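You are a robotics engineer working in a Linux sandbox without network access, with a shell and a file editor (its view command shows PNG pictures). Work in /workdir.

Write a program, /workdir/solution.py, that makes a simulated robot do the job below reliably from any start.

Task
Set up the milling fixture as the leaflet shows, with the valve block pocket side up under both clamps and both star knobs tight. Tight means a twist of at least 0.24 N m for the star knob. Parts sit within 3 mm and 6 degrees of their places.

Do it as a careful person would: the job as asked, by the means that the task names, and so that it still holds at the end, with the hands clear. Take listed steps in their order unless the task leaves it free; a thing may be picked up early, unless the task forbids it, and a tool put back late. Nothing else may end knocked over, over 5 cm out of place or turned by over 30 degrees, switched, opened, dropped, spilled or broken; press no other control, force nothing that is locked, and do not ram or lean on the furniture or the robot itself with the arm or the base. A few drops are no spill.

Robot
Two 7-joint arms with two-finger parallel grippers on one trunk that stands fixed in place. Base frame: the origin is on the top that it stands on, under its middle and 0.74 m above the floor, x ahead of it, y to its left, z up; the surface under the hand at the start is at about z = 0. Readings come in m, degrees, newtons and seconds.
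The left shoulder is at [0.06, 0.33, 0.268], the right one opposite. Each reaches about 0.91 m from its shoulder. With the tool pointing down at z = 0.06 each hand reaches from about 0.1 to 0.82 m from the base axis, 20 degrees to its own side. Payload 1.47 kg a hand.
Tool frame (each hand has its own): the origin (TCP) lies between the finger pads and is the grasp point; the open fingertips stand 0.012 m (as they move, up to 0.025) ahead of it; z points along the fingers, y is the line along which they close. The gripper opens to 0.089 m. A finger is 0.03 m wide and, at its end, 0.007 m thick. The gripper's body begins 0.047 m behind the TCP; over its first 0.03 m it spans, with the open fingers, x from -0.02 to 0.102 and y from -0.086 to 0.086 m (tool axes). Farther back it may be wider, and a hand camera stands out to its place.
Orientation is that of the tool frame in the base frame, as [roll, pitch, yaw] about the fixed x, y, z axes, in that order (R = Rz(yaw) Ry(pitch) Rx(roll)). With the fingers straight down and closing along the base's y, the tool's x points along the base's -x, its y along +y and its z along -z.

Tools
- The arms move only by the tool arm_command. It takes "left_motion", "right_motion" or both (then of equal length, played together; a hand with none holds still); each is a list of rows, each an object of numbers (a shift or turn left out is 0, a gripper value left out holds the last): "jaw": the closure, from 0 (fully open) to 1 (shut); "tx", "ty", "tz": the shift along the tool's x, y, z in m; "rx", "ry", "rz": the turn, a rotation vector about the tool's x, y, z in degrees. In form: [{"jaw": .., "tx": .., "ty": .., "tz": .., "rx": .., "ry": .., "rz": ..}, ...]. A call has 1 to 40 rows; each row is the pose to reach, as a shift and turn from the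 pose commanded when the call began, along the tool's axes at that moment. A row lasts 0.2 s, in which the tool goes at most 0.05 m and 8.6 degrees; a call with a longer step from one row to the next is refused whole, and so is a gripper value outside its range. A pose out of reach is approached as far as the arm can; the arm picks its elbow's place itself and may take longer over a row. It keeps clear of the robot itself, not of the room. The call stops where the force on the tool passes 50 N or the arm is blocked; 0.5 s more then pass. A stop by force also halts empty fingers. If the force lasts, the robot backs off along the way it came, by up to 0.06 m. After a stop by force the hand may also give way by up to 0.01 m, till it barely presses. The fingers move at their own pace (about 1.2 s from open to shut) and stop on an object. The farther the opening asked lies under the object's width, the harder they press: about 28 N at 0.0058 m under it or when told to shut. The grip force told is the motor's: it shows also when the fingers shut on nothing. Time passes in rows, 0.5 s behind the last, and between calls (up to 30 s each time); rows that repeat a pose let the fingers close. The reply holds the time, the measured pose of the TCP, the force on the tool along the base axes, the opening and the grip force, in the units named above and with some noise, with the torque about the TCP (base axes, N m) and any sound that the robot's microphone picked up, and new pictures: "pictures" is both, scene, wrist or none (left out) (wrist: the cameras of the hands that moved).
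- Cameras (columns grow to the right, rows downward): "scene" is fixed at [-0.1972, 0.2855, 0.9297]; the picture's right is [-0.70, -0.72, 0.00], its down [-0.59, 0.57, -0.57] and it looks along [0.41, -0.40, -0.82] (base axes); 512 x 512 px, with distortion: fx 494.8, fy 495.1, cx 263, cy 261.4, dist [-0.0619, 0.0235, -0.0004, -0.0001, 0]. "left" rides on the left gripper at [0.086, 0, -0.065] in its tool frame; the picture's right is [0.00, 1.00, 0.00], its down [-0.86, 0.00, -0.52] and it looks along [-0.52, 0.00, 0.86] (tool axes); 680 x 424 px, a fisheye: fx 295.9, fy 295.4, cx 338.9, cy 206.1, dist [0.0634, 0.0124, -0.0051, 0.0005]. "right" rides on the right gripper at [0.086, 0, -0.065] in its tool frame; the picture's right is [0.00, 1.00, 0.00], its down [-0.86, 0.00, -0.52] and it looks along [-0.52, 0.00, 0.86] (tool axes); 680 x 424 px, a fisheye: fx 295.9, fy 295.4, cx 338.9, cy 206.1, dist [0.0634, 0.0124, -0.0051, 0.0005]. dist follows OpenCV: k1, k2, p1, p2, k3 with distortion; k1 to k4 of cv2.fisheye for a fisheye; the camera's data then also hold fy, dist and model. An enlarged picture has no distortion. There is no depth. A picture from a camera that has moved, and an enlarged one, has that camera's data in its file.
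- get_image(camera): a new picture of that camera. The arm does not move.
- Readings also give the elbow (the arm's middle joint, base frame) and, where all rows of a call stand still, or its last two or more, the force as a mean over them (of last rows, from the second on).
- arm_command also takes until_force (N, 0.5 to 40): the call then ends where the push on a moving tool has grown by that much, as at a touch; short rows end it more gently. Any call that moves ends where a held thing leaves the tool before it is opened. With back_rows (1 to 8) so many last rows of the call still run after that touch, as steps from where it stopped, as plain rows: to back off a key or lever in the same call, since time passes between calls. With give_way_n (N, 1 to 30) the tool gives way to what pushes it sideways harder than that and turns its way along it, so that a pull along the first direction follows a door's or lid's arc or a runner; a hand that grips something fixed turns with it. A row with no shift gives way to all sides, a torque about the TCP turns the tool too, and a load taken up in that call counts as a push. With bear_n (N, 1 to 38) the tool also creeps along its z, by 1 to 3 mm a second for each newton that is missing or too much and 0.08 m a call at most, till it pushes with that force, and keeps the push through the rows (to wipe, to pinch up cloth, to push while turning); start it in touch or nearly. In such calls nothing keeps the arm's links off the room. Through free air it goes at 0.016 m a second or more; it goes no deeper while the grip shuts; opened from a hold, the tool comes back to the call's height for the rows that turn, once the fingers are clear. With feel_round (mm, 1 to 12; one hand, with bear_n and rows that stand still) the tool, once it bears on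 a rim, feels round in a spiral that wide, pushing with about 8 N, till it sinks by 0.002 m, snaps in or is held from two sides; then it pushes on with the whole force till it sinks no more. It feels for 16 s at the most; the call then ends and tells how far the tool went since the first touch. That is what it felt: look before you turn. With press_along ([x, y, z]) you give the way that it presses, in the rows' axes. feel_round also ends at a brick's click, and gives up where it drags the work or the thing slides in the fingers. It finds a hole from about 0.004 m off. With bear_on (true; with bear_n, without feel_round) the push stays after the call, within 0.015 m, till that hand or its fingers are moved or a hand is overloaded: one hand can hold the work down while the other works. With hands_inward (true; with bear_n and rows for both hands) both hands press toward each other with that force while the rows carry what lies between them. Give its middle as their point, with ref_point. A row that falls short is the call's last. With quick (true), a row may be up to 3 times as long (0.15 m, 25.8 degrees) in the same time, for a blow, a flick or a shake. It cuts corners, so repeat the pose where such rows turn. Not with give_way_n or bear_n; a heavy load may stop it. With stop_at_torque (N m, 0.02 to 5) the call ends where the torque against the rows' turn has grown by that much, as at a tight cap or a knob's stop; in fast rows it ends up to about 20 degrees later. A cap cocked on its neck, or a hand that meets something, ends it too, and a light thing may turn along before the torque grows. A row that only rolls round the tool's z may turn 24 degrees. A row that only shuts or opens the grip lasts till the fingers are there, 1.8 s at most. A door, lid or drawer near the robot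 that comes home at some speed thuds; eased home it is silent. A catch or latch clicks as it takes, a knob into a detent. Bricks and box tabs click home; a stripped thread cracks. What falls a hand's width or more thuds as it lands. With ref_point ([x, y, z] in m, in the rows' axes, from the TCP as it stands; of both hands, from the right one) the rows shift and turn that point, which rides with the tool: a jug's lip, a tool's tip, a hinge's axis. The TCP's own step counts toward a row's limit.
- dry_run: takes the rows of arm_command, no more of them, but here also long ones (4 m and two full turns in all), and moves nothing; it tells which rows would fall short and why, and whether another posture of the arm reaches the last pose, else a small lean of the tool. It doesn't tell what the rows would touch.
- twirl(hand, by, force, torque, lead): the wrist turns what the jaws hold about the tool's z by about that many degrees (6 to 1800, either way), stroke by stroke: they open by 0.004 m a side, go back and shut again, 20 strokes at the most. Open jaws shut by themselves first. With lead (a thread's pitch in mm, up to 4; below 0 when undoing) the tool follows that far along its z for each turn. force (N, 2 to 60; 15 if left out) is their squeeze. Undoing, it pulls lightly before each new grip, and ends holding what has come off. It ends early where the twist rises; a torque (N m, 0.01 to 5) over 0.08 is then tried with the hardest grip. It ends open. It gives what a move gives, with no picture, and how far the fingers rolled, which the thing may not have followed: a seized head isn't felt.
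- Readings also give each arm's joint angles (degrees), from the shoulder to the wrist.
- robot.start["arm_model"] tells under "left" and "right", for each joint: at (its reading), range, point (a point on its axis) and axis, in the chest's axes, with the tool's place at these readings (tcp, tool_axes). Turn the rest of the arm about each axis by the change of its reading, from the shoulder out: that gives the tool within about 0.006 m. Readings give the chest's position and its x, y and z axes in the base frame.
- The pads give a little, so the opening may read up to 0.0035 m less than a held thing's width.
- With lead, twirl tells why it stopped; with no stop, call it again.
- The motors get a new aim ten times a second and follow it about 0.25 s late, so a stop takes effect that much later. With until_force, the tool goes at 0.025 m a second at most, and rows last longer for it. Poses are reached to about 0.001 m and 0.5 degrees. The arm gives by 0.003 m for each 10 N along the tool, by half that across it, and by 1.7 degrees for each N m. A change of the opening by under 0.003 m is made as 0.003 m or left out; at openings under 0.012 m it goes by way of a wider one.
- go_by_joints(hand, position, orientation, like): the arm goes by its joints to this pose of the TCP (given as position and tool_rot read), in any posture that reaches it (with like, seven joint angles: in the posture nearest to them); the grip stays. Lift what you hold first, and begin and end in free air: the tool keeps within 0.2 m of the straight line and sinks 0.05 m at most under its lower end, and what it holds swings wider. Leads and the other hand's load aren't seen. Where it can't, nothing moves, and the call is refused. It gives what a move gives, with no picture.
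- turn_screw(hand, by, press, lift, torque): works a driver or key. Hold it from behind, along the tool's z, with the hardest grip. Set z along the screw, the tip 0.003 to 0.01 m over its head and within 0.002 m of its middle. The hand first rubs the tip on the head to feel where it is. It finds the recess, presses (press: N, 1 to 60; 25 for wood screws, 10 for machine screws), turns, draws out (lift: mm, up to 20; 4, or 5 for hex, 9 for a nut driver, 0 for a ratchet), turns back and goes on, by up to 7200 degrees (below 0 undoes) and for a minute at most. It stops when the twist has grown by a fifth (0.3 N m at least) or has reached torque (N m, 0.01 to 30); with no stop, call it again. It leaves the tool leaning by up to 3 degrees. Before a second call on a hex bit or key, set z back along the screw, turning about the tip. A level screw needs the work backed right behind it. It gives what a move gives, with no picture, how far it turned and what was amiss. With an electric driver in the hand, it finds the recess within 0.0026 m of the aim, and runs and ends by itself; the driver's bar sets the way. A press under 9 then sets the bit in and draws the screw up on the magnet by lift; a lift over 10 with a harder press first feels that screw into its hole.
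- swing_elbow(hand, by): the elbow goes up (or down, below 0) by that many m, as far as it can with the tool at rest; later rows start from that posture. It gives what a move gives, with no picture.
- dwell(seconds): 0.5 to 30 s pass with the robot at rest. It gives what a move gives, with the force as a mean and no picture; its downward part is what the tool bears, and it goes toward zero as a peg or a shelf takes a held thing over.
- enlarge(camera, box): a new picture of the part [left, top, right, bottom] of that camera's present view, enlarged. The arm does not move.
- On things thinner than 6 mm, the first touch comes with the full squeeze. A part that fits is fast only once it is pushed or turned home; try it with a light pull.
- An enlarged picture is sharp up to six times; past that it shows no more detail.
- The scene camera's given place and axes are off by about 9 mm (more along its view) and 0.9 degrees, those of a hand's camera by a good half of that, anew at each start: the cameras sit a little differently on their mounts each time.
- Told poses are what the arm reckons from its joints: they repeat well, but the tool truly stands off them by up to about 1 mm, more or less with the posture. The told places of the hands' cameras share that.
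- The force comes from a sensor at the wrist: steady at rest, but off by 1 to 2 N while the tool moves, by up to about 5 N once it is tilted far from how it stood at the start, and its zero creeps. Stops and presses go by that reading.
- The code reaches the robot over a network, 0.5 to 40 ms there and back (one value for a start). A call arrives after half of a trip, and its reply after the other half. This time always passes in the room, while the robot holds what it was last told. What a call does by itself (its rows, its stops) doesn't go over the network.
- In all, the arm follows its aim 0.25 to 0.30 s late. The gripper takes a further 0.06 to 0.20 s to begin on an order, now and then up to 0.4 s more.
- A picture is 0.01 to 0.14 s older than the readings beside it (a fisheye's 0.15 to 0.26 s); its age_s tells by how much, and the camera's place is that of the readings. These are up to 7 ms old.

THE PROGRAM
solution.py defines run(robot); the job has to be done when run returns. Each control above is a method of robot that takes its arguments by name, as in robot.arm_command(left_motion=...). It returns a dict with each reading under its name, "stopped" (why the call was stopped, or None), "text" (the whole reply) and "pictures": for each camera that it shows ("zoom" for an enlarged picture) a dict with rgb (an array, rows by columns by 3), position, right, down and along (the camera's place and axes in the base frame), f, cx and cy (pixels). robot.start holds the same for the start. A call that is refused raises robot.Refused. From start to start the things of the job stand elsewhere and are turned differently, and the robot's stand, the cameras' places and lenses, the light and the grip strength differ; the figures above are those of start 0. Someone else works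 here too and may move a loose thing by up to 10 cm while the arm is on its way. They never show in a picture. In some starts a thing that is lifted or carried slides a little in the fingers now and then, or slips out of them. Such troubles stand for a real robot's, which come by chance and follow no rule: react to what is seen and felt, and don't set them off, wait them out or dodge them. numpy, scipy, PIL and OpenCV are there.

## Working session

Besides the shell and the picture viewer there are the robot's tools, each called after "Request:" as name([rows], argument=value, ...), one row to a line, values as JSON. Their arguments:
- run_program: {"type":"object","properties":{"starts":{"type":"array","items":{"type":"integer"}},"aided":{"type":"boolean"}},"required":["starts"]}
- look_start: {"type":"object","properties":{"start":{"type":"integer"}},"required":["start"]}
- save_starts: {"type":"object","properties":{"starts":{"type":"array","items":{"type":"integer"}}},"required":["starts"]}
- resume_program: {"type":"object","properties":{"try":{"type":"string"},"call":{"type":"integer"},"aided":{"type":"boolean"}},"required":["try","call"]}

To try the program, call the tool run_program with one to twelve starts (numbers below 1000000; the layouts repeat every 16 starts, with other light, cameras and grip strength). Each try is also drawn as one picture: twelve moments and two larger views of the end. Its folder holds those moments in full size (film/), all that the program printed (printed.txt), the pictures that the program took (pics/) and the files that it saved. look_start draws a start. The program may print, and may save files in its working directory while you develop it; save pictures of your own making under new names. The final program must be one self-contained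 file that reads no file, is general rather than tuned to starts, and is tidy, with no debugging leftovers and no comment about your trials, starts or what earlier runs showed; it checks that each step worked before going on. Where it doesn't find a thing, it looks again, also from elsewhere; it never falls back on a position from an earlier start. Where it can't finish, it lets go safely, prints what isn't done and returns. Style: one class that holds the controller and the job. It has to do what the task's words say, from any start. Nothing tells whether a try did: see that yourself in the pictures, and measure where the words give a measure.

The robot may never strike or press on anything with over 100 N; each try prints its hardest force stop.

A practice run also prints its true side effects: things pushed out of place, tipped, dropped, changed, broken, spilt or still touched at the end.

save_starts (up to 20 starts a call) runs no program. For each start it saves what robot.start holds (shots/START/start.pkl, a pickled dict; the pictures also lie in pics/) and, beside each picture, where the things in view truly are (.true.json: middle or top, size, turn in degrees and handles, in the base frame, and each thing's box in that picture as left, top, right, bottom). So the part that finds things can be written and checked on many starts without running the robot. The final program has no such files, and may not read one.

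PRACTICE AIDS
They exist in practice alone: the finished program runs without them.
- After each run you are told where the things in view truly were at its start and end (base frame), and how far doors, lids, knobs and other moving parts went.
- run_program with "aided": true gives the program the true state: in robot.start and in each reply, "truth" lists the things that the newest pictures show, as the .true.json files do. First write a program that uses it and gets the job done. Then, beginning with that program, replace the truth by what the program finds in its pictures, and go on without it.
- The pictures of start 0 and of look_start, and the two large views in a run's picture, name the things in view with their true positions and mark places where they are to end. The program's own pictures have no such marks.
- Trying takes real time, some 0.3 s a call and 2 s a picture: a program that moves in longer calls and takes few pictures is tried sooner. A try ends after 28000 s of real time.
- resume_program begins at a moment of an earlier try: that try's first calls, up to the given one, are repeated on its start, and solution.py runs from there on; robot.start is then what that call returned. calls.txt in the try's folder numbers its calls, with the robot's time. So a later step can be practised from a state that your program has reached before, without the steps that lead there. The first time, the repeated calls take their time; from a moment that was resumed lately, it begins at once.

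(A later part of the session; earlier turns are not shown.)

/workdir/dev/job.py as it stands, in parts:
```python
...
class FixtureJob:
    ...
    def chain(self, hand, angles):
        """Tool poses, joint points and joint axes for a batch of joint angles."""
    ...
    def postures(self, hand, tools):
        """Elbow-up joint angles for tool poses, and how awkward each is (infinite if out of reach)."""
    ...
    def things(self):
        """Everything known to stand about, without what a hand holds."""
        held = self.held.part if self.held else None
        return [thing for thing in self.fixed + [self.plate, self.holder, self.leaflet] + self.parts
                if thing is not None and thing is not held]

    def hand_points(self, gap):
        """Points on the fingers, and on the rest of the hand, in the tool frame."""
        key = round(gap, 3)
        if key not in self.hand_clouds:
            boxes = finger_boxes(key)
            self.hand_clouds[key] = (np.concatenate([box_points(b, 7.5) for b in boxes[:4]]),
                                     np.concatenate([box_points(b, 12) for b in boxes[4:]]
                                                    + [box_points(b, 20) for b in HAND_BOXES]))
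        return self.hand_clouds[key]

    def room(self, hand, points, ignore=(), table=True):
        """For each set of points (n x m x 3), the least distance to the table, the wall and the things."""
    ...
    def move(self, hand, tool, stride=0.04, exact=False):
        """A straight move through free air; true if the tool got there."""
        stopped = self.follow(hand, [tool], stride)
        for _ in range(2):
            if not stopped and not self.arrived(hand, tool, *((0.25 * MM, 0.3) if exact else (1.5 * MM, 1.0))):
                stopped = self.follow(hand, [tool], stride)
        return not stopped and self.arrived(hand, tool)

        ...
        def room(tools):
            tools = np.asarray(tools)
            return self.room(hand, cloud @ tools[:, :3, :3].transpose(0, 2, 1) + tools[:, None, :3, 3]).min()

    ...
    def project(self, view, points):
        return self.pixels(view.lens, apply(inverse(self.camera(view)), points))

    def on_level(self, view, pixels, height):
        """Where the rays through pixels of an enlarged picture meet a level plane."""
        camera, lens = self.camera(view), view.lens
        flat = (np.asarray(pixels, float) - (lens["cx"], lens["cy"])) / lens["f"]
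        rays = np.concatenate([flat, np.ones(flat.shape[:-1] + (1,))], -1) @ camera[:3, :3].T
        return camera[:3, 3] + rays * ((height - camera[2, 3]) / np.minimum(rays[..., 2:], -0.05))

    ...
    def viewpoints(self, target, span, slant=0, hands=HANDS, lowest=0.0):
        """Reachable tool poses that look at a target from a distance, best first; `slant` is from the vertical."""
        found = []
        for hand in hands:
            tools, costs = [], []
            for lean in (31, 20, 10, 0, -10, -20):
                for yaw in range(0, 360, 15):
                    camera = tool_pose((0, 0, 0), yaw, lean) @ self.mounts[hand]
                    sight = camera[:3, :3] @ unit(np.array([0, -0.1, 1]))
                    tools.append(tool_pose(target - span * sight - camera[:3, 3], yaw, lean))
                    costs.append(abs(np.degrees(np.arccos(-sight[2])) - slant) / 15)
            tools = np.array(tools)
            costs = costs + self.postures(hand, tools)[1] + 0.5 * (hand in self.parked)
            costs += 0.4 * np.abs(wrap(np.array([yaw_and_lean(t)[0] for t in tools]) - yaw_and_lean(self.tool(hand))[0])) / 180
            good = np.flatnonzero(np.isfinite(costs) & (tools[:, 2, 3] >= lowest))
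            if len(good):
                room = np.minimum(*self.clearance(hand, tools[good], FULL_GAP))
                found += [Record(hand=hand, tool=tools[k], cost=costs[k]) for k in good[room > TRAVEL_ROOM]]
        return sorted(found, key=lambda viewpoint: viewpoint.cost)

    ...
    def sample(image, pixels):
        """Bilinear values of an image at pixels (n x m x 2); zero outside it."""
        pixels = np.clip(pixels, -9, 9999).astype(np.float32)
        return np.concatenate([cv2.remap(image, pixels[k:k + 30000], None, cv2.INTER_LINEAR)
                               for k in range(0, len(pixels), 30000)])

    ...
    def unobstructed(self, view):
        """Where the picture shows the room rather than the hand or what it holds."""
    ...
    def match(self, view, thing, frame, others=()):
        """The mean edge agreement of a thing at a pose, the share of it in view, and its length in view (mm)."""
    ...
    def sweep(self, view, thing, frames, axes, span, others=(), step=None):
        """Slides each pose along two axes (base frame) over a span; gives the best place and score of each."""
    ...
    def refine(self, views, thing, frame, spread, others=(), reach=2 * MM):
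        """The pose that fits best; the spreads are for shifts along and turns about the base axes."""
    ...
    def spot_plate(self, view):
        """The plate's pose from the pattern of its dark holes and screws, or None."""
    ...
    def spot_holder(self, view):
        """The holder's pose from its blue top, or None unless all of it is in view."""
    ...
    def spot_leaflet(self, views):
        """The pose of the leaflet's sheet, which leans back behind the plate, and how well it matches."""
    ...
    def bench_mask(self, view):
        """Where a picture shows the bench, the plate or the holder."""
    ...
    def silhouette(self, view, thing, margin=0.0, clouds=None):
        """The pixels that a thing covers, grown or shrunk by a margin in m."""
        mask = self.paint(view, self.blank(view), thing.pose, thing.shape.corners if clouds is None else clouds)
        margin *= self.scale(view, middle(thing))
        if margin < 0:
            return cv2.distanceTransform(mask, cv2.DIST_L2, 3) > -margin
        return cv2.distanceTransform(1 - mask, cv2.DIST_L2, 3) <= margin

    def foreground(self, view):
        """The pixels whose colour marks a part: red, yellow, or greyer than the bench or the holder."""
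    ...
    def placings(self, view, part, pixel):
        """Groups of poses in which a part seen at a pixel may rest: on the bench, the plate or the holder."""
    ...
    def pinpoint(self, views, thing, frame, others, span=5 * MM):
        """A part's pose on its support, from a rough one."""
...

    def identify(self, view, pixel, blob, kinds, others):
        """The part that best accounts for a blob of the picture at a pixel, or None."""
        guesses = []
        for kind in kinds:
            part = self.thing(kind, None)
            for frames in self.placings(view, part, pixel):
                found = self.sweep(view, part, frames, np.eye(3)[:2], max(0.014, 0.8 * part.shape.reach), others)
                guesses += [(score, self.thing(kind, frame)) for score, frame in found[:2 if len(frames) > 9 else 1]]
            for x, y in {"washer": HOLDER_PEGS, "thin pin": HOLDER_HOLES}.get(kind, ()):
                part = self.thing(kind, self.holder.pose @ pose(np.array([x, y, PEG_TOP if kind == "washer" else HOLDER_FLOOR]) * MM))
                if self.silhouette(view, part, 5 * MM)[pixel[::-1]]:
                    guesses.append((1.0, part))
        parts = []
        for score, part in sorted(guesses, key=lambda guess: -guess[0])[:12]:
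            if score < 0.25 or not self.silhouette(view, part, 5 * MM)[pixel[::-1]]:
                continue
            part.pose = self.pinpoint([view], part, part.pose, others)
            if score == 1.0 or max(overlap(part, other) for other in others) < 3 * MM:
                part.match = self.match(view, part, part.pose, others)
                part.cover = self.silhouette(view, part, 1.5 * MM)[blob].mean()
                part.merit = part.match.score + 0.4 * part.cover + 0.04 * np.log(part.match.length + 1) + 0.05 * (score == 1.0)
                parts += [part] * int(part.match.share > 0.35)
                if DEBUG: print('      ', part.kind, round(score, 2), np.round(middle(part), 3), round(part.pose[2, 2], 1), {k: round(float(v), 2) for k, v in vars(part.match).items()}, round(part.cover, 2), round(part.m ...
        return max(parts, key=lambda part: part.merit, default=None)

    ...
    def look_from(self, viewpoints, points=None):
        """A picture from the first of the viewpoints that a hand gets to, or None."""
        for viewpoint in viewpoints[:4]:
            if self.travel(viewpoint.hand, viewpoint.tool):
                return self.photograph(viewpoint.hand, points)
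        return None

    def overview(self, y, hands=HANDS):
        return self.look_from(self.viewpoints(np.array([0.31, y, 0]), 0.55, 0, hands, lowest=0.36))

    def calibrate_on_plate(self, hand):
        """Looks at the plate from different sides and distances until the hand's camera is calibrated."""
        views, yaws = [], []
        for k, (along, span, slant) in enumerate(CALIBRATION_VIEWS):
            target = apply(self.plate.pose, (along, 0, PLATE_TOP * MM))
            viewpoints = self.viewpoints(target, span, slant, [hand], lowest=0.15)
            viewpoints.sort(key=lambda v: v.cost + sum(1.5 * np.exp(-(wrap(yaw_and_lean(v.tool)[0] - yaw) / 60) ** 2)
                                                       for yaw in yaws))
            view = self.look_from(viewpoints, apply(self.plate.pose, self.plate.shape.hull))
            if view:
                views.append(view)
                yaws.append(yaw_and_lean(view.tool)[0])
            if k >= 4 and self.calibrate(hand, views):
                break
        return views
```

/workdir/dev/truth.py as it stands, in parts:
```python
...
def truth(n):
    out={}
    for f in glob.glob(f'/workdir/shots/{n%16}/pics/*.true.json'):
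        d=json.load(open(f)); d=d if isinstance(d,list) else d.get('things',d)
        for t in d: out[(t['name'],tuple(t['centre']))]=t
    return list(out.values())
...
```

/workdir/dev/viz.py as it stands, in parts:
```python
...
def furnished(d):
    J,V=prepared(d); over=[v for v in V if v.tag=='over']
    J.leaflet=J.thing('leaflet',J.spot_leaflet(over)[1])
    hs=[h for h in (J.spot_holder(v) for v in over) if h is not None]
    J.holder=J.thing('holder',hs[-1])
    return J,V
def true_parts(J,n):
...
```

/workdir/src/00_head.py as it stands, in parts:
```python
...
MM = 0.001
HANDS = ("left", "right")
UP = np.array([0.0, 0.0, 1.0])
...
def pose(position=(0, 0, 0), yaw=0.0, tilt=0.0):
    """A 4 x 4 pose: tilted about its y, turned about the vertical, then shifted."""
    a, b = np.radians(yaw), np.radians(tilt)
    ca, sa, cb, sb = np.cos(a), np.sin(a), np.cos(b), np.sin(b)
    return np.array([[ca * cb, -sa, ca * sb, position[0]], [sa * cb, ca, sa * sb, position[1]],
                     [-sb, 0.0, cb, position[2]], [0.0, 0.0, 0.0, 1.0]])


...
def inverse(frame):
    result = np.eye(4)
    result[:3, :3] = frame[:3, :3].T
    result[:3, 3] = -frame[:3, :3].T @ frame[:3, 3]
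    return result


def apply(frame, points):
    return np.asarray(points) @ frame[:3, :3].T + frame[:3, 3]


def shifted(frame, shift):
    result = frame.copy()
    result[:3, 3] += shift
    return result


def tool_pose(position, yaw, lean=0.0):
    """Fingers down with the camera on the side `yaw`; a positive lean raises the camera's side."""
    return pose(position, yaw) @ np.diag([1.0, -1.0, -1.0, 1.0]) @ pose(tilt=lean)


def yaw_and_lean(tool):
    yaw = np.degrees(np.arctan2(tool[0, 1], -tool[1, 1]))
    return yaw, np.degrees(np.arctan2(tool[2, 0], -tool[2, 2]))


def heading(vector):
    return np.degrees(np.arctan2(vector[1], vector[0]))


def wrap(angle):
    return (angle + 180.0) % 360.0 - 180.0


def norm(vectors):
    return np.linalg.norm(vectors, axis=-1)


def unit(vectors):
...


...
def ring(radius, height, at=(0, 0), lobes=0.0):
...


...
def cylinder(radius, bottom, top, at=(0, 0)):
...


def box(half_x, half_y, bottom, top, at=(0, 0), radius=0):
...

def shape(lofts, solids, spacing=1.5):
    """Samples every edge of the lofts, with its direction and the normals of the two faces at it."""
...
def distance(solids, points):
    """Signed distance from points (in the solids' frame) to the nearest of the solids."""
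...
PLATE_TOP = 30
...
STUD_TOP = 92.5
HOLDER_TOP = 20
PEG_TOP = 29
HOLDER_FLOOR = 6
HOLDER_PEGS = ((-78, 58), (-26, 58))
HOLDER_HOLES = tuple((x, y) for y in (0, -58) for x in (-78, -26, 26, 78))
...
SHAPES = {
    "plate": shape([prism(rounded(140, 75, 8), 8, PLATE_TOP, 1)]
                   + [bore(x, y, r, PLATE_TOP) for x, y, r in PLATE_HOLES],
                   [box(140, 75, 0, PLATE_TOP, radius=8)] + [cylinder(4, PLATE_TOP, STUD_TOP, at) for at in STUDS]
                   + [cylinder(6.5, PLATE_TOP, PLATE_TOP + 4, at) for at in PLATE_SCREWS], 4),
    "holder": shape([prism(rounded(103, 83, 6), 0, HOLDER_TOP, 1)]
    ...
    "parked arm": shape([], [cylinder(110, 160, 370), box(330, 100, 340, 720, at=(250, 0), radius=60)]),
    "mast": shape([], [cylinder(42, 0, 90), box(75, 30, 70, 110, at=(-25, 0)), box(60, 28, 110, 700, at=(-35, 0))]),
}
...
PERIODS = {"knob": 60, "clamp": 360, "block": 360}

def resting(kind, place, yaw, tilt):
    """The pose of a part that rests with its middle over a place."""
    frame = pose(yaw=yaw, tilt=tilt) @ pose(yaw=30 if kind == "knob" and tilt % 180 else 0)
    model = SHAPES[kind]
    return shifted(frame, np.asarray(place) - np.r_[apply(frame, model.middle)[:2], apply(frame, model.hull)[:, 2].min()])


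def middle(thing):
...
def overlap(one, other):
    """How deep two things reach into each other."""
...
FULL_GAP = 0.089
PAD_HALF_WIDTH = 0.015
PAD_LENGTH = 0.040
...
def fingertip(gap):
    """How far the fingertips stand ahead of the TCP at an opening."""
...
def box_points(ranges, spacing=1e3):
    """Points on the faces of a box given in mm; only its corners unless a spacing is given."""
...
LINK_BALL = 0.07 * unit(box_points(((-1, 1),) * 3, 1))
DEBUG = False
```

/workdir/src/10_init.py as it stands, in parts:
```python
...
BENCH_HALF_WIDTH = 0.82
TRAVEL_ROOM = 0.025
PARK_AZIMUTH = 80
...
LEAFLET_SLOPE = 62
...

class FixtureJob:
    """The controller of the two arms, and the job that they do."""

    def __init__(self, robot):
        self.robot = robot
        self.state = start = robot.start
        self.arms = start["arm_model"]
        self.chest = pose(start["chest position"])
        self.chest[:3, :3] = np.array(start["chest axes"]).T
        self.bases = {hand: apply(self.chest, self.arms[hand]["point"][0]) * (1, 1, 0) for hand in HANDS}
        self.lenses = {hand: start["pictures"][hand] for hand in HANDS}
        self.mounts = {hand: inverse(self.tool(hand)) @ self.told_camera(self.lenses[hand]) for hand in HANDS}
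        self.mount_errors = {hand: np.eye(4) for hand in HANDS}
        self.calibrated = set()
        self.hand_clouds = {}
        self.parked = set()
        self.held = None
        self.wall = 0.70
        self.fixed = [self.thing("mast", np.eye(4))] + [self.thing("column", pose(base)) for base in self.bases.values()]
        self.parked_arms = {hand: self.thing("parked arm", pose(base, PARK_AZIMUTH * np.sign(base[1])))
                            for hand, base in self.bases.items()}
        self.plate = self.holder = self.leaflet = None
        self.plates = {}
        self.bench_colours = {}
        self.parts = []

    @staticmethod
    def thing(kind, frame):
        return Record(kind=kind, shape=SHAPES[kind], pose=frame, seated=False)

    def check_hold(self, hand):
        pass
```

View /workdir/tmp/a.png

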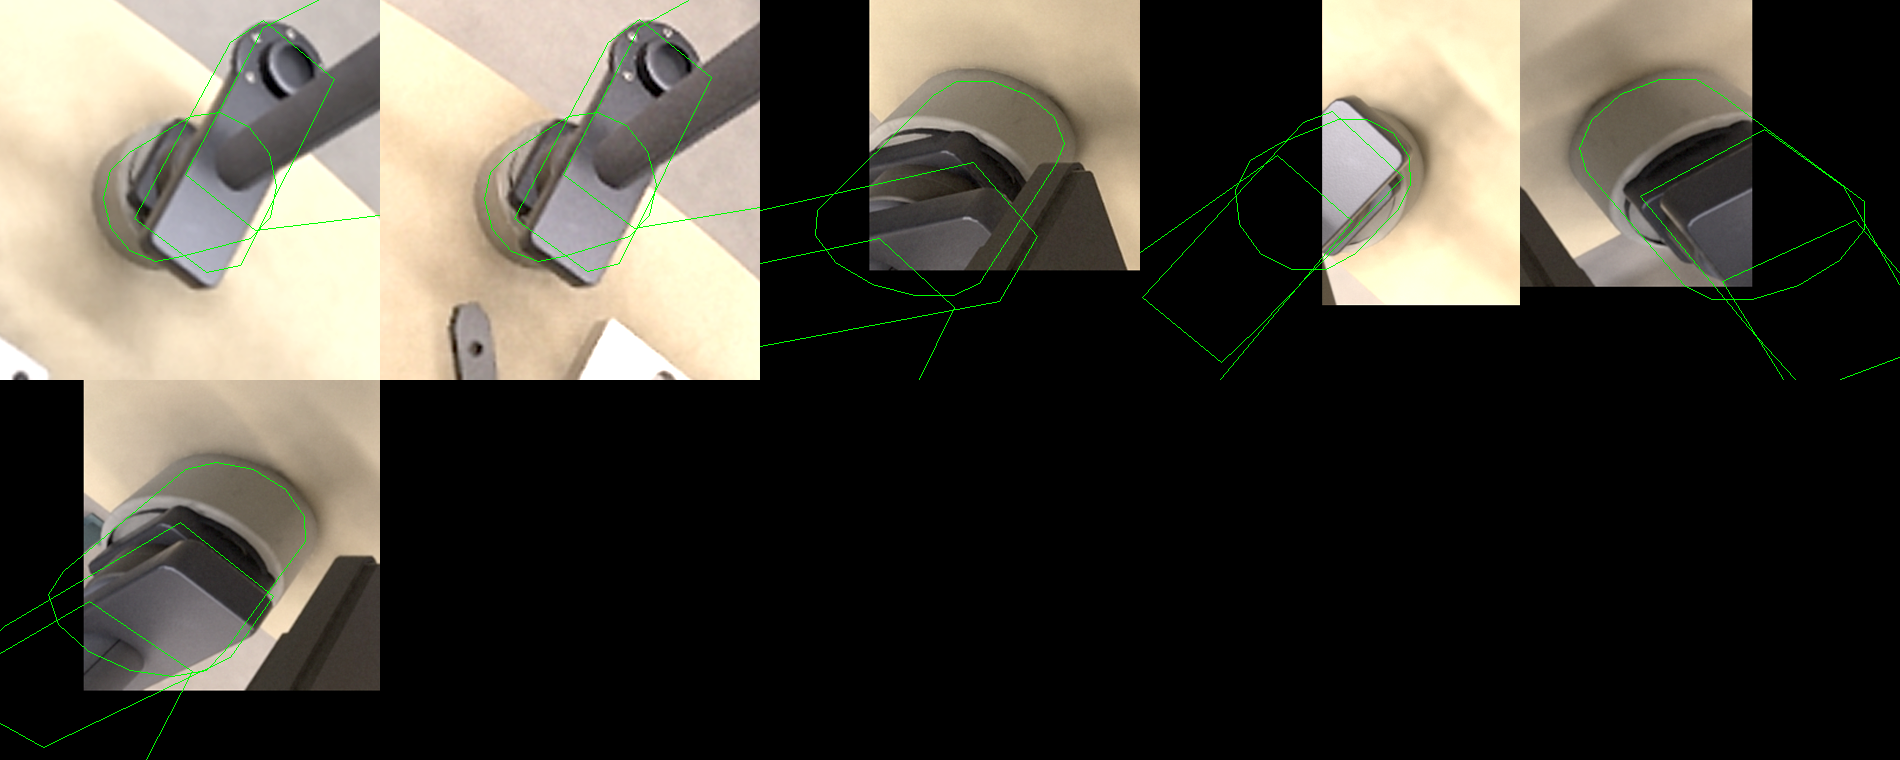

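```bash
cd /workdir; python3 - <<'EOF'
s=open('src/00_head.py').read()
s=s.replace('''shape([], [cylinder(42, 0, 90), box(75, 30, 70, 110, at=(-25, 0)), box(60, 28, 110, 700, at=(-35, 0))])''','''shape([], [cylinder(51, 0, 65), cylinder(44, 65, 120), box(85, 30, 100, 145, at=(-32, 0)),
                       box(45, 22, 145, 700, at=(-45, 0))])''')
s=s.replace("DEBUG = False\n","")
s=s.replace('''

def resting(''','''

# The job: the parts in the leaflet's order.  A seat has its pose on the plate (mm, yaw), and the depth
# over which the part slides into it.
PIN_DEPTH = 16
SEATS = (("button", (54, 18, 17), 0, 13), ("button", (54, -18, 17), 0, 13), ("button", (-54, 0, 17), 0, 13),
         ("thick pin", (24, 12, PLATE_TOP - PIN_DEPTH), 0, PIN_DEPTH), ("thin pin", (-26, 12, PLATE_TOP - PIN_DEPTH), 0, PIN_DEPTH),
         ("block", (0, 0, 42), 0, 34 - PIN_DEPTH), ("post", (116, 0, 17), 0, 13), ("post", (-116, 0, 17), 0, 13),
         ("clamp", (90, 0, 66), 180, STUD_TOP - 66), ("clamp", (-90, 0, 66), 0, STUD_TOP - 66),
         ("washer", (84, 0, 78), 0, STUD_TOP - 78), ("washer", (-84, 0, 78), 0, STUD_TOP - 78),
         ("knob", (84, 0, 84), 0, STUD_TOP - 84), ("knob", (-84, 0, 84), 0, STUD_TOP - 84), ("ball", (0, -56, 17), 0, 13))


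def grip(width, xs, zs, frame=np.eye(4), cost=0.0):
    """A way to take a part: the fingers close along the y of a frame in it, on the given lines and heights (mm)."""
    return Record(width=width * MM, frame=frame, cost=cost, touch=np.array([(x, 0, z) for x in xs for z in zs]) * MM)


def end_grips(length):
    return [grip(length, (-2, 0, 2), range(-2, 3), pose((0, 0, length * MM / 2), tilt=tilt) @ pose(tilt=-90) @ pose(yaw=90), 2.5)
            for tilt in (0, 180)]


GRIPS = {
    "button": [grip(16, [0], range(14, 25))] + end_grips(25),
    "thick pin": [grip(12, [0], range(2, 45))] + end_grips(46),
    "thin pin": [grip(8, [0], range(2, 45))] + end_grips(46),
    "post": [grip(20, [0], range(14, 49))] + end_grips(56),
    "ball": [grip(18, [0], [*range(14, 26), 45, 46, 47])] + end_grips(55),
    "washer": [grip(24, [0], range(1, 6))],
    "knob": [grip(35.2, (-9, 9), range(16, 27))],
    "clamp": [grip(28, range(-37, 24, 4), range(1, 12), pose(yaw=0)), grip(28, range(-23, 38, 4), range(1, 12), pose(yaw=180))]
             + [grip(76, (-6, 0, 6), range(1, 12), pose(yaw=yaw), 2.0) for yaw in (90, -90)],
    "block": [grip(56, range(-60, 61, 5), range(1, 24, 2), pose(yaw=yaw)) for yaw in (0, 180)],
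}


def resting(''')
open('src/00_head.py','w').write(s)

s=open('src/42_parts.py').read()
a=s.index("    def identify(")
s=s[:a]+'''    def identify(self, view, blob, others, second=None):
        """The part that best accounts for a blob, if need be with a second view of it; None if none does."""
        guesses, spot = [], blob.pixel[::-1]
        for kind in blob.kinds:
            part = self.thing(kind, None)
            for frames in self.placings(view, part, blob.pixel):
                found = self.sweep(view, part, frames, np.eye(3)[:2], max(0.014, 0.8 * part.shape.reach), others)
                guesses += [(score, self.thing(kind, frame)) for score, frame in found[:2 if len(frames) > 9 else 1]]
            for x, y in {"washer": HOLDER_PEGS, "thin pin": HOLDER_HOLES}.get(kind, ()):
                height = PEG_TOP if kind == "washer" else HOLDER_FLOOR
                guesses.append((1.0, self.thing(kind, self.holder.pose @ pose(np.array([x, y, height]) * MM))))
        guesses = [guess for guess in guesses if guess[0] > 0.2 and self.silhouette(view, guess[1], 5 * MM)[spot]]
        parts = []
        for score, part in sorted(guesses, key=lambda guess: -guess[0])[:12]:
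            part.stowed = score == 1.0
            part.pose = self.pinpoint([view], part, part.pose, others)
            part.match = self.match(view, part, part.pose, others)
            if part.match.share < 0.35 or not part.stowed and max(overlap(part, other) for other in others) > 3.5 * MM:
                continue
            part.cover = self.silhouette(view, part, 1.5 * MM)[blob.mask].mean()
            part.merit = part.match.score + 0.4 * part.cover + 0.04 * np.log(part.match.length + 1) + 0.05 * part.stowed
            if second:
                backing = self.match(second, part, self.pinpoint([second], part, part.pose, others, 3 * MM), others)
                part.merit += 0.7 * min(1, 2 * backing.share) * (backing.score - 0.5)
            parts.append(part)
            log('      guess', part.kind, round(part.pose[2, 2], 1), middle(part), part.match, part.cover, part.merit)  #dbg
        return max(parts, key=lambda part: part.merit, default=None)

    def blobs(self, view):
        """The marked patches of a view that no known part accounts for, one by one, with the kinds they may be."""
        marked = self.foreground(view)
        rest = marked.red | marked.yellow | marked.grey
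        inner = cv2.distanceTransform(np.pad(self.unobstructed(view), 1).astype(np.uint8), cv2.DIST_L2, 3)[1:-1, 1:-1]
        scale = self.scale(view, self.on_level(view, np.array(rest.shape[::-1]) / 2, 0.02)) * MM
        explained = []
        for _ in range(16):
            for part in self.parts:
                if not any(part is other for other in explained) and not (self.held and part is self.held.part):
                    rest &= ~self.silhouette(view, part, 4 * MM)
                    explained.append(part)
            _, peak, _, pixel = cv2.minMaxLoc(cv2.GaussianBlur(rest.astype(np.float32), (0, 0), 3 * scale) * rest)
            if peak < 0.25:
                return
            colour = next(mask for mask in (marked.red, marked.yellow, marked.grey) if mask[pixel[::-1]])
            labels = cv2.connectedComponents((rest & colour).astype(np.uint8))[1]
            mask = labels == labels[pixel[::-1]]
            depth = cv2.distanceTransform(mask.astype(np.uint8), cv2.DIST_L2, 3)
            core = np.argwhere(depth > 0.8 * depth.max())[:, ::-1]
            pixel = tuple(map(int, core[norm(core - core.mean(0)).argmin()]))
            area, dark = mask.sum() / scale ** 2, np.median(marked.light[mask]) < -0.15
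            kinds = (["knob"] if colour is marked.red else ["button"] if colour is marked.yellow else
                     ["thick pin", "thin pin", "post", "ball", "washer"] * int(area < 2500)
                     + ["clamp"] * int(area > 400 and dark) + ["block"] * int(area > 900))
            count = len(self.parts)
            yield Record(view=view, pixel=pixel, mask=mask, kinds=kinds, area=area, whole=inner[mask].min() > 3,
                         place=self.on_level(view, pixel, 0.025))
            if len(self.parts) == count or not self.silhouette(view, self.parts[-1], 4 * MM)[pixel[::-1]]:
                rest &= ~mask

'''
open('src/42_parts.py','w').write(s)

s=open('src/10_init.py').read()
s=s.replace("pose=frame, seated=False)","pose=frame, seated=False, stowed=False, merit=0.0, failures=[])")
s=s[:s.index("    def check_hold")]
s=s.replace("        self.parts = []\n","        self.parts = []\n        self.doubts = []\n")
open('src/10_init.py','w').write(s)

s=open('src/30_camera.py').read()
s=s.replace('''                found += [Record(hand=hand, tool=tools[k], cost=costs[k]) for k in good[room > TRAVEL_ROOM]]''','''                eyes = (tools[good] @ self.mounts[hand])[:, None, :3, 3]
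                sights = target + UP * 0.006 + unit(eyes - target) * np.geomspace(0.006, 0.8 * span, 14)[:, None]
                costs[good] += 2 * (self.room(hand, sights, self.parts, table=False) < 0)
                found += [Record(hand=hand, tool=tools[k], cost=costs[k]) for k in good[room > TRAVEL_ROOM]]''')
open('src/30_camera.py','w').write(s)

s=open('src/45_survey.py').read()
s=s.replace("                break\n        return views\n","                return\n")
s+='''
    def find_holder(self, views):
        """Finds the holder in the given overviews, or else in new ones."""
        middle_y = self.plate.pose[1, 3]
        for view in [*views, -0.3, 0.3, 0.0, -0.45, 0.45]:
            if isinstance(view, float):
                view = self.overview(np.clip(middle_y + view, -0.6, 0.6))
            frame = view and self.spot_holder(view)
            if frame is not None:
                self.holder = self.thing("holder", pose(frame[:3, 3] * (1, 1, 0), heading(frame[:3, 0])))
                return
        raise Unfinished("the parts holder was not found")

    def survey(self):
        """Finds the plate, the leaflet and the holder, and calibrates both cameras."""
        for hand in HANDS:
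            self.move(hand, shifted(self.tool(hand), UP * max(0.0, 0.33 - self.tool(hand)[2, 3])))
        views = []
        for hand in HANDS * 2:
            side = np.sign(self.bases[hand][1])
            for y in (0.1, -0.15, 0.35) if self.plate is None else ():
                views.append(self.overview(side * y, [hand]))
                frame = views[-1] and self.spot_plate(views[-1])
                if frame is not None:
                    self.plate = self.thing("plate", frame)
                    break
            if self.plate and hand not in self.calibrated:
                behind = self.plate.pose[:3, 3] * (1, 1, 0) + (0.16, 0, 0)
                self.leaflet = self.thing("leaflet", pose(behind, 0, -LEAFLET_SLOPE))
                views.append(self.overview(self.plate.pose[1, 3] + 0.1 * side, [hand]))
                self.calibrate_on_plate(hand)
        if len(self.calibrated) < 2:
            raise Unfinished("the base plate was not found")
        views = [Record(**{**vars(view), "cache": {}}) for view in views if view]
        score, frame = self.spot_leaflet(views)
        for y in (0.0, -0.2, 0.2):
            if score < 0.7:
                views += filter(None, [self.overview(self.plate.pose[1, 3] + y)])
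                score, frame = self.spot_leaflet(views)
        self.leaflet.pose = frame
        self.find_holder(views[::-1])
        log('survey', self.plates, 'leaflet', score, frame[:3, 3], 'holder', self.holder.pose[:3, 3])  #dbg

    def study(self, view, second=None):
        """Takes note of the parts that a view shows; `second` is an earlier view of the place looked at."""
        if self.match(view, self.holder, self.holder.pose).share > 0.55:
            frame = self.refine([view], self.holder, self.holder.pose, (3, 3, 0, 0, 0, 1), self.parts, 4 * MM)
            if self.match(view, self.holder, frame, self.parts).score > 0.55:
                self.holder.pose = frame
        marked = self.foreground(view)
        for part in self.loose():
            mask = self.silhouette(view, part, 1.5 * MM)
            if (self.match(view, part, part.pose, self.things()).share > 0.9 and self.bench_mask(view)[mask].all()
                    and (marked.red | marked.yellow | marked.grey)[mask].mean() < 0.01):
                log('  gone', part.kind, middle(part))  #dbg
                self.forget(part)
        for blob in self.blobs(view):
            aimed = second is not None and norm(blob.place - second.place) < 0.04
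            part = None
            if blob.whole or aimed:
                part = self.identify(view, blob, [self.plate, self.holder] + self.parts, second.view if aimed else None)
            if part and aimed:
                sure = part.match.score > 0.45 and part.merit > 0.85
            else:
                sure = part and part.match.score > 0.75 and (part.stowed or part.kind in ("knob", "button", "clamp", "block"))
            log('  blob', blob.place, round(blob.area), blob.whole, aimed, part and (part.kind, round(part.pose[2, 2], 1), middle(part), part.match.score, part.merit), sure)  #dbg
            if sure:
                self.parts.append(part)
            else:
                self.doubt(blob, aimed)

    def doubt(self, blob, looked):
        """Keeps a blob that is not understood for a closer look."""
        same = next((doubt for doubt in self.doubts if norm(doubt.place - blob.place) < 0.03), None)
        if same is None:
            blob.looks = []
            self.doubts.append(blob)
        elif blob.whole and (looked or not same.whole):
            vars(same).update(vars(blob))

    def inspect(self, doubt):
        """A close, slanting look at a doubtful blob, from a side not tried yet."""
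        target = doubt.place * (1, 1, 0) + UP * 0.015
        viewpoints = self.viewpoints(target, 0.27, 24)
        viewpoints.sort(key=lambda v: v.cost + sum(2 * np.exp(-(wrap(yaw_and_lean(v.tool)[0] - yaw) / 70) ** 2)
                                                   for yaw in doubt.looks))
        view = self.look_from(viewpoints, target + ring(0.06 + 0.04 * (doubt.area > 900 or not doubt.whole), 0))
        doubt.looks.append(yaw_and_lean(view.tool)[0] if view else 0.0)
        if view:
            self.study(view, Record(**vars(doubt)))

    def loose(self, kind=None):
        return [part for part in self.parts if not part.seated and kind in (None, part.kind)
                and not (self.held and part is self.held.part)]

    def forget(self, part):
        self.parts = [other for other in self.parts if other is not part]

    def missing(self):
        kinds = [seat[0] for seat in SEATS]
        return {kind for kind in kinds if kinds.count(kind) > sum(part.kind == kind for part in self.parts)}

    def search(self, focus, spread, pictures=34):
        """Looks over the bench, first round a focus, until no part is missing."""
        grid = np.array([(x, y, 0.02) for x in np.arange(0.04, 0.63, 0.02) for y in np.arange(-0.8, 0.81, 0.02)])
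        grid = grid[np.min([distance(thing.shape.solids, apply(inverse(thing.pose), grid))
                            for thing in self.fixed + [self.leaflet]], 0) > 0.01]
        prior = 0.02 + np.exp(-norm((grid - focus)[:, :2] / spread) ** 2 / 2)
        nearby = (norm(grid[::3, None] - grid) < 0.15) * prior
        unseen, here = np.ones(len(grid)), focus
        self.doubts = []
        for _ in range(pictures):
            if not self.missing():
                return
            pending = [doubt for doubt in self.doubts if len(doubt.looks) < (1 if unseen @ prior > 0.05 * prior.sum() else 3)
                       and all(distance(part.shape.solids, apply(inverse(part.pose), doubt.place)) > 0.012 for part in self.parts)]
            close = [doubt for doubt in pending if doubt.whole or unseen[norm(grid - doubt.place).argmin()] < 0.3
                     or unseen @ prior < 0.15 * prior.sum()]
            if close:
                doubt = min(close, key=lambda doubt: norm(doubt.place - here) + len(doubt.looks))
                log('inspect', doubt.place)  #dbg
                self.inspect(doubt)
                continue
            here = grid[::3][np.argmax(nearby @ unseen * np.exp(-norm(grid[::3] - here)))] * (1, 1, 0)
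            log('tile', here, unseen @ prior / prior.sum(), self.missing())  #dbg
            view = self.look_from(self.viewpoints(here, 0.44, lowest=0.2), here + ring(0.175, 0))
            unseen[norm(grid - here) < 0.12] *= 0.5
            if view:
                self.study(view)
                inner = cv2.erode(np.pad(self.unobstructed(view), 1), np.ones((61, 61), np.uint8))[1:-1, 1:-1]
                unseen *= 1 - 0.97 * self.sample(inner * self.bench_mask(view), self.project(view, grid)[None])[0]

'''
open('src/45_survey.py','w').write(s)
s=open('src/10_init.py').read()
s=s.replace('''

class FixtureJob:''','''
Unfinished = RuntimeError


class FixtureJob:''')
open('src/10_init.py','w').write(s)
EOF
cat > src/50_plan.py <<'EOF'
    # ------------------------------------------------------------------------------- grasp planning

    @staticmethod
    def alike(kind, frame):
        """The poses in which a part looks the same; one that lies gets those with its y level."""
        axis, flips = frame[:3, 2], [np.eye(4)]
        if "pin" in kind or kind == "washer":
            flips.append(pose(2 * SHAPES[kind].middle, tilt=180))
        if PERIODS.get(kind) == 360:
            return [frame]
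        if abs(axis[2]) > 0.95:
            frames = [frame @ pose(yaw=yaw) for yaw in range(0, 360, PERIODS.get(kind, 10))]
        else:
            level = pose(frame[:3, 3], heading(axis), np.degrees(np.arccos(axis[2])))
            frames = [level, level @ pose(yaw=180)]
        return [one @ flip for flip in flips for one in frames]

    def styles(self, part, grip, lean, source, target, floors):
        """Ways for the pads to sit on a part at one lean, cheapest first: in-hand poses with their costs.

        `floors` are the heights that the fingers have to stay above at the source and at the target.
        """
        tip = fingertip(grip.width)
        centre = apply(inverse(grip.frame), part.shape.middle)
        turn = tool_pose((0, 0, 0), 0, lean)
        touch = (grip.touch - grip.touch.mean(0)) @ turn[:3, :3]
        side, depth = (values.ravel() * MM for values in np.meshgrid(np.arange(-40, 41, 2.0), np.arange(-20, 36, 0.7)))
        u, w = touch[:, 0] + side[:, None], depth[:, None] - touch[:, 2]
        weights = ((np.minimum(PAD_HALF_WIDTH - np.abs(u), np.minimum(w, PAD_LENGTH - w)) / MM - 0.5) / 2.5).clip(0, 1)
        total = weights.sum(1) + 1e-9
        mean_u, mean_w = (weights * u).sum(1) / total, (weights * w).sum(1) / total
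        length = np.sqrt(12 * (weights * ((u - mean_u[:, None]) ** 2 + (w - mean_w[:, None]) ** 2)).sum(1) / total)
        places = grip.touch.mean(0) - np.c_[side, 0 * side, tip - depth] @ turn[:3, :3].T
        arms = places + np.c_[mean_u, 0 * side, tip - mean_w] @ turn[:3, :3].T - centre
        costs = (grip.cost + 6 * MM / (length + 1e-6) + 3 / np.sqrt(total) + 0.4 * (mean_u / PAD_HALF_WIDTH) ** 2
                 + 0.1 * np.abs(side) / PAD_HALF_WIDTH)
        lows = []
        corners = np.array([(x, 0, z) for x in (-PAD_HALF_WIDTH, PAD_HALF_WIDTH) for z in (tip, tip - PAD_LENGTH)])
        for frame, floor in zip((source, target), floors):
            frame = frame @ grip.frame
            lows.append(apply(frame, places[:, None] + corners @ turn[:3, :3].T)[..., 2].min(1) - floor)
            costs += 0.2 * (norm((arms @ frame[:3, :3].T)[:, :2]) / 0.012) ** 2
        costs[total < 2] = np.inf
        chosen = set()
        for lane in (side == 0, (side < -5 * MM) & (side > -13 * MM), (side > 5 * MM) & (side < 13 * MM), side < -13 * MM, side > 13 * MM):
            for first in FINGER_HEIGHTS:
                for second in FINGER_HEIGHTS:
                    allowed = np.where(lane & (lows[0] >= first) & (lows[1] >= second), costs, np.inf)
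                    chosen |= {allowed.argmin()} if allowed.min() < 6 else set()
        return [Record(in_hand=inverse(grip.frame @ shifted(turn, places[k])), cost=costs[k], side=side[k]) for k in chosen]

    def best_pose(self, hand, part, tools, costs, width, limit):
        """The cheapest of some tool poses at which the hand has room, with the opening to use there."""
        order = [k for k in np.argsort(costs) if costs[k] < limit]
        rises = np.array([0, 0.012, 0.03, 0.055])
        best = None
        for batch in (order[:5], order[5:]):
            if not batch or (best and best.cost < costs[batch[0]] + 0.1):
                continue
            near = tools[batch]
            fingers, body = (cloud @ near[:, :3, :3].transpose(0, 2, 1) + near[:, None, :3, 3] for cloud in self.hand_points(width + 6 * MM))
            fine = self.room(hand, fingers + UP * 0.5 * MM, [part]) > 0
            if not fine.any():
                continue
            batch, near, fingers, body = np.array(batch)[fine], near[fine], fingers[fine], body[fine]
            beside = self.room(hand, np.concatenate([fingers + UP * rise for rise in (4 * MM, 0.03)], 1), [part], table=False)
            around = self.room(hand, np.concatenate([body + UP * rise for rise in rises[::3]], 1), [part])
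            totals = costs[batch] + 1.2 * np.exp(-beside / (2 * MM)) + 1.5 * np.exp(-around / (8 * MM))
            totals[(beside < 0) | (around < 4 * MM)] = np.inf
            k = totals.argmin()
            if totals[k] < limit and (best is None or totals[k] < best.cost):
                best = Record(tool=near[k], cost=totals[k], index=batch[k],
                              opening=min(FULL_GAP, width + 6 * MM + np.clip(2 * beside[k] - 3 * MM, 0, 6 * MM)))
        return best

    def plan(self, part, source, targets, floor, hands=HANDS, upright=False, limit=9.0):
        """The best way to take a part from a pose to one of the target poses (with their costs), or None.

        `floor` is the height that the fingers stay above at the target; `upright` asks for a straight, central grip.
        """
        sources = np.array(self.alike(part.kind, source))
        frames, extras = (np.array(values) for values in zip(*targets))
        ground = HOLDER_TOP * MM if part.stowed and part.kind != "washer" else apply(source, part.shape.hull)[:, 2].min()
        options = []
        for grip in GRIPS[part.kind]:
            for lean in (0,) if upright else range(-180, 180, 5):
                ends = []
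                for poses in (sources, frames):
                    tools = poses @ grip.frame @ tool_pose(grip.touch.mean(0), 0, lean)
                    leans = np.degrees(np.arctan2(tools[:, 2, 0], -tools[:, 2, 2]))
                    kept = np.flatnonzero((np.abs(tools[:, 2, 1]) < 0.25) & (leans > -36) & (leans < 71))
                    ends.append(Record(index=kept, tools=tools[kept], leans=leans[kept], costs={}))
                if not all(len(end.index) for end in ends):
                    continue
                least = [np.abs(end.leans).argmin() for end in ends]
                slant = [end.leans[k] for end, k in zip(ends, least)]
                if abs(slant[0] - slant[1]) < 20 and lean % 10:
                    continue
                base = sum(0.35 * (value / 35) ** 2 + 0.003 * abs(value) for value in slant)
                for style in self.styles(part, grip, lean, sources[ends[0].index[least[0]]], frames[ends[1].index[least[1]]], (ground, floor)):
                    if not (upright and style.side):
                        options.append((base + style.cost, grip, style, ends))
        best = None
        for cost, grip, style, ends in sorted(options, key=lambda option: option[0]):
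            if cost > limit:
                break
            if distance(part.shape.solids, apply(inverse(style.in_hand), self.hand_points(grip.width)[1])).min() < 2 * MM:
                continue
            width = grip.width + (5 * MM if part.kind == "knob" else 0)
            for hand in hands:
                total, found = cost + 0.25 * (hand in self.parked), []
                for end, poses, extra in zip(ends, (sources, frames), (np.zeros(len(sources)), extras)):
                    if hand not in end.costs:
                        end.costs[hand] = self.awkwardness(hand, part, end.tools) + extra[end.index]
                if total + sum(end.costs[hand].min() for end in ends) > limit:
                    continue
                for end, poses in zip(ends, (sources, frames)):
                    choice = self.best_pose(hand, part, poses[end.index] @ inverse(style.in_hand), end.costs[hand], width, limit - total)
                    if choice is None:
                        break
                    found.append(choice)
                    total += choice.cost
                else:
                    limit = total - 0.05
                    best = Record(hand=hand, cost=total, in_hand=style.in_hand, width=grip.width, pick=found[0], place=found[1],
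                                  target=frames[ends[1].index[found[1].index]])
        return best

    def awkwardness(self, hand, part, tools):
        """What it costs an arm to take tool poses: its posture, room for its wrist, and failures near them."""
        angles, costs = self.postures(hand, np.r_[tools, tools + shifted(np.zeros((4, 4)), UP * 0.05)])
        costs = costs.reshape(2, -1).max(0)
        joints = self.chain(hand, angles[:len(tools)])[1]
        links = np.concatenate([np.linspace(joints[:, a], joints[:, b], 5, axis=1) for a, b in ((3, 4), (4, 6))], 1)
        costs[self.room(hand, links, [self.fixed[1 + HANDS.index(hand)]]) < 0.055] = np.inf
        for side, tool in part.failures:
            if side == hand:
                turned = np.degrees(np.arccos(((np.einsum("nij,ij->n", tools[:, :3, :3], tool[:3, :3]) - 1) / 2).clip(-1, 1)))
                costs += 2.5 * np.exp(-(turned / 35) ** 2) * (norm(tools[:, :3, 3] - tool[:3, 3]) < 0.05)
        return costs

    def plan_seat(self, part, source, seat, hands=HANDS, limit=9.0):
        frame = self.plate.pose @ seat.pose
        floor = max(frame[2, 3], self.plate.pose[2, 3] + PLATE_TOP * MM)
        frames = [frame @ pose(yaw=yaw) for yaw in range(0, 360, 10)] if part.kind == "knob" else self.alike(part.kind, frame)
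        return self.plan(part, source, [(one, 0.0) for one in frames], floor, hands, part.kind == "knob", limit)

    def plan_relay(self, part, seat):
        """The best way to put a part down on a free spot, a step nearer to its seat."""
        tilt = np.degrees(np.arccos(part.pose[2, 2].clip(-1, 1)))
        if "pin" in part.kind or part.kind == "washer":
            tilt = min(tilt, 180 - tilt)
        spots = np.array([(x, y, 0.0) for x in np.arange(0.2, 0.53, 0.02) for y in np.arange(-0.66, 0.67, 0.02)])
        free = self.room("left", spots[:, None] + UP * 0.012, [part], table=False) - part.shape.reach
        straight = np.array([tool_pose(spot + UP * 0.03, heading(spot)) for spot in spots])
        goal = (self.plate.pose @ seat.pose)[:3, 3]
        costs = 2 * np.exp(-free / 0.015) + 1.5 * norm(spots - middle(part)) + 0.7 * norm(spots - goal)
        reach = []
        for hand in HANDS:
            outward = np.array([tool_pose(place + UP * 0.03, heading(place - self.bases[hand]), -10) for place in [goal, *spots]])
            ease = self.postures(hand, outward)[1]
            reach.append(ease[0] + ease[1:] + 6 * np.abs(norm(spots - self.bases[hand]) - 0.43).clip(0.08))
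        costs += np.min(reach, 0)
        costs[free < 0.012] = np.inf
        chosen = []
        for k in np.argsort(costs):
            if len(chosen) < 7 and np.isfinite(costs[k]) and all(norm(spots[k] - spots[other]) > 0.09 for other in chosen):
                chosen.append(k)
        for rest in (90, 180) if tilt > 135 else (0, 90) if tilt > 30 else (0,):
            targets = [(frame, 0.6 * (costs[k] - costs[chosen[0]])) for k in chosen for yaw in range(0, 360, 20)
                       for frame in self.alike(part.kind, resting(part.kind, spots[k], yaw, rest))[:2 if rest == 90 else 1]]
            plan = self.plan(part, part.pose, targets, 0.0, limit=14.0) if targets else None
            if plan:
                return plan
        return None

EOF
cat > dev/dbg.py <<'EOF'


import pickle, time, traceback, os
np.set_printoptions(suppress=True, linewidth=200, precision=4)
LOG = []
def _f(x):
    if isinstance(x, Record): return '{' + ' '.join(f'{k}={_f(v)}' for k, v in vars(x).items()) + '}'
    if isinstance(x, dict): return '{' + ' '.join(f'{k}={_f(v)}' for k, v in x.items()) + '}'
    if isinstance(x, np.ndarray) and x.shape == (4, 4): return f'<{(x[:3, 3] * 1000).round(1)} yaw {yaw_and_lean(x)[0]:.1f} lean {yaw_and_lean(x)[1]:.1f}>' if x[2, 2] < 0 else f'<{(x[:3, 3] * 1000).round(1)} yaw {heading(x[:3, 0]):.1f} z {x[:3, 2].round(3)}>'
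    if isinstance(x, (float, np.floating)): return f'{x:.4g}'
    if isinstance(x, (tuple, list)): return '(' + ', '.join(map(_f, x)) + ')'
    return str(x)
def log(*a):
    line = ' '.join(map(_f, a))
    if os.environ.get('SHOWLOG'): print(line)
    elif LOG:
        with open('log.txt', 'a') as f: f.write(line + '\n')
EOF
cat > build.sh <<'EOF'
#!/bin/bash
# build.sh final -> clean solution.py ; build.sh devfile -> with logging
cd /workdir
cat src/[0-8]*.py dev/dbg.py > dev/job.py
if [ "$1" = final ]; then cat src/[0-9]*.py | grep -v '#dbg' > solution.py; else cat dev/job.py "${@:-dev/main.py}" > solution.py; fi
python3 -m py_compile solution.py
EOF
python3 - <<'EOF'
s=open('/workdir/src/10_init.py').read()
s=s.replace("TRAVEL_ROOM = 0.025","FINGER_HEIGHTS = np.array([1.2, 4, 8, 14, 22, 32]) * MM\nTRAVEL_ROOM = 0.025")
open('/workdir/src/10_init.py','w').write(s)
s=open('/workdir/src/20_motion.py').read()
s=s.replace("box_points(b, 7.5) for b in boxes[:4]","box_points(b, 6) for b in boxes[:4]")
open('/workdir/src/20_motion.py','w').write(s)
EOF
touch dev/main.py; ./build.sh; cd dev; cat > t10.py <<'EOF'
from viz import *
import job
PL={0:(.23,-.15),4:(.28,-.25),7:(.28,-.25),12:(.28,-.15),14:(.28,.15),2:(.28,.05)}
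LY={}
def scene(n):
    d=f'../runs/011_start{n}'; J,V=furnished(d); P=true_parts(J,n)
    for p in P:
        if p.kind in('clamp','block'): p.pose=resting(p.kind,middle(p)*(1,1,0),p.t['yaw']+180,0)
        if p.kind=='knob': p.pose=resting(p.kind,middle(p)*(1,1,0),p.t['yaw']+30,0)
        if p.t['tilt']==90: p.pose=resting(p.kind,middle(p)*(1,1,0),p.t['yaw']+90,90)
        p.stowed=p.kind in('washer','thin pin')
    J.parts=P; J.plate.pose=pose((*PL[n],0),90)
    h=[t for t in truth(n) if 'holder' in t['name']]
    if h: J.holder.pose=pose((*h[0]['centre'][:2],0),h[0]['yaw'])
    return J
def desc(pl):
    return None if pl is None else f"{pl.hand} c={pl.cost:.2f} w={pl.width*1000:.0f} pick {job._f(pl.pick.tool)} {pl.pick.cost:.1f} o={pl.pick.opening*1000:.0f} place {job._f(pl.place.tool)} {pl.place.cost:.1f}"
if __name__=='__main__':
  for n in map(int,sys.argv[1:]):
    J=scene(n); print('== layout',n)
    for kind,pos,yaw,depth in SEATS:
        seat=Record(kind=kind,pose=pose(np.array(pos)*MM,yaw),depth=depth*MM)
        part=J.loose(kind)[0]
        for step in range(4):
            t=time.time(); pl=J.plan_seat(part,part.pose,seat,limit=6.5); print(kind,round(part.pose[2,2]),f'{time.time()-t:.1f}s',desc(pl))
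            if pl: break
            t=time.time(); pl=J.plan_relay(part,seat); print('   relay',f'{time.time()-t:.1f}s',desc(pl))
            if pl is None: break
            part.pose=pl.target; part.stowed=False
        part.pose=J.plate.pose@seat.pose; part.seated=True
EOF
python3 t10.py 0
```

```text
== layout 0
button 1 0.4s left c=2.40 w=16 pick <[ 334.  -189.    39.8] yaw -1.0 lean 0.0> 0.1 o=28 place <[212.  -96.   56.8] yaw -120.0 lean 0.0> 0.5
button 1 0.6s right c=3.23 w=16 pick <[ 107.1 -552.3   43.6] yaw -80.0 lean -30.0> 0.0 o=28 place <[248.3 -96.2  60.6] yaw -40.0 lean -30.0> 0.4
button 1 0.8s right c=4.48 w=16 pick <[ 406.8 -525.1   43.3] yaw -87.0 lean -20.0> 0.4 o=24 place <[ 230.  -207.9   60.3] yaw 90.0 lean -20.0> 1.5
thick pin 1 0.8s left c=1.28 w=12 pick <[124. -93.  43.] yaw -81.0 lean 0.0> 0.3 o=24 place <[ 218. -126.   57.] yaw -80.0 lean 0.0> 0.1
thin pin 1 1.9s left c=1.85 w=8 pick <[ 335.2 -388.8   53. ] yaw -69.0 lean 20.0> 0.0 o=20 place <[ 220.  -174.8   61. ] yaw -150.0 lean 20.0> 0.5
block 1 0.9s left c=1.92 w=56 pick <[202.8 199.1  27.7] yaw -41.0 lean -30.0> 0.2 o=68 place <[ 230.  -159.1   69.7] yaw -90.0 lean -30.0> 0.3
post 0 0.5s right c=5.65 w=20 pick <[ 478.6 -468.9   31. ] yaw -15.0 lean -30.0> 0.1 o=32 place <[213.9 -20.5  60.1] yaw -40.0 lean 60.0> 2.5
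post 1 1.2s right c=5.19 w=20 pick <[ 154.5 -410.    44.2] yaw -38.0 lean -30.0> 2.4 o=32 place <[ 242.6 -273.3   61.2] yaw -30.0 lean -30.0> 1.0
clamp 1 0.6s left c=1.53 w=28 pick <[346.2  47.1  28.7] yaw 44.0 lean -10.0> 0.5 o=40 place <[230.  -63.1  94.7] yaw -90.0 lean -10.0> 0.1
clamp 1 0.7s left c=1.80 w=28 pick <[363.3 171.6  28.7] yaw 47.0 lean -10.0> 0.5 o=40 place <[ 230.  -244.9   94.7] yaw -90.0 lean -10.0> 0.4
washer 1 0.3s right c=4.86 w=24 pick <[ 394.  -338.    55.5] yaw 1.0 lean 0.0> 0.7 o=36 place <[230.  -66.  104.5] yaw 60.0 lean 0.0> 0.2
washer 1 0.2s None
   relay 0.5s right c=4.64 w=24 pick <[ 394.  -390.    55.5] yaw -9.0 lean 0.0> 0.5 o=36 place <[360.  120.   26.5] yaw 60.0 lean 0.0> 0.1
washer 1 0.3s left c=5.17 w=24 pick <[360.  120.   26.5] yaw -40.0 lean 0.0> 1.0 o=36 place <[ 230.  -234.   104.5] yaw -90.0 lean 0.0> 0.2
knob 1 0.1s left c=1.11 w=35 pick <[328.  -55.   36.9] yaw 1.0 lean 0.0> 0.3 o=52 place <[230.  -66.  120.9] yaw -70.0 lean 0.0> 0.0
knob 1 0.1s left c=2.74 w=35 pick <[161.   59.   36.9] yaw -103.0 lean 0.0> 1.8 o=52 place <[ 230.  -234.   120.9] yaw -90.0 lean 0.0> 0.2
ball 1 1.4s right c=4.77 w=18 pick <[ 127.8 -199.4   44. ] yaw 107.0 lean -30.0> 2.4 o=27 place <[ 296.9 -148.1   61. ] yaw 10.0 lean -30.0> 0.1
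```

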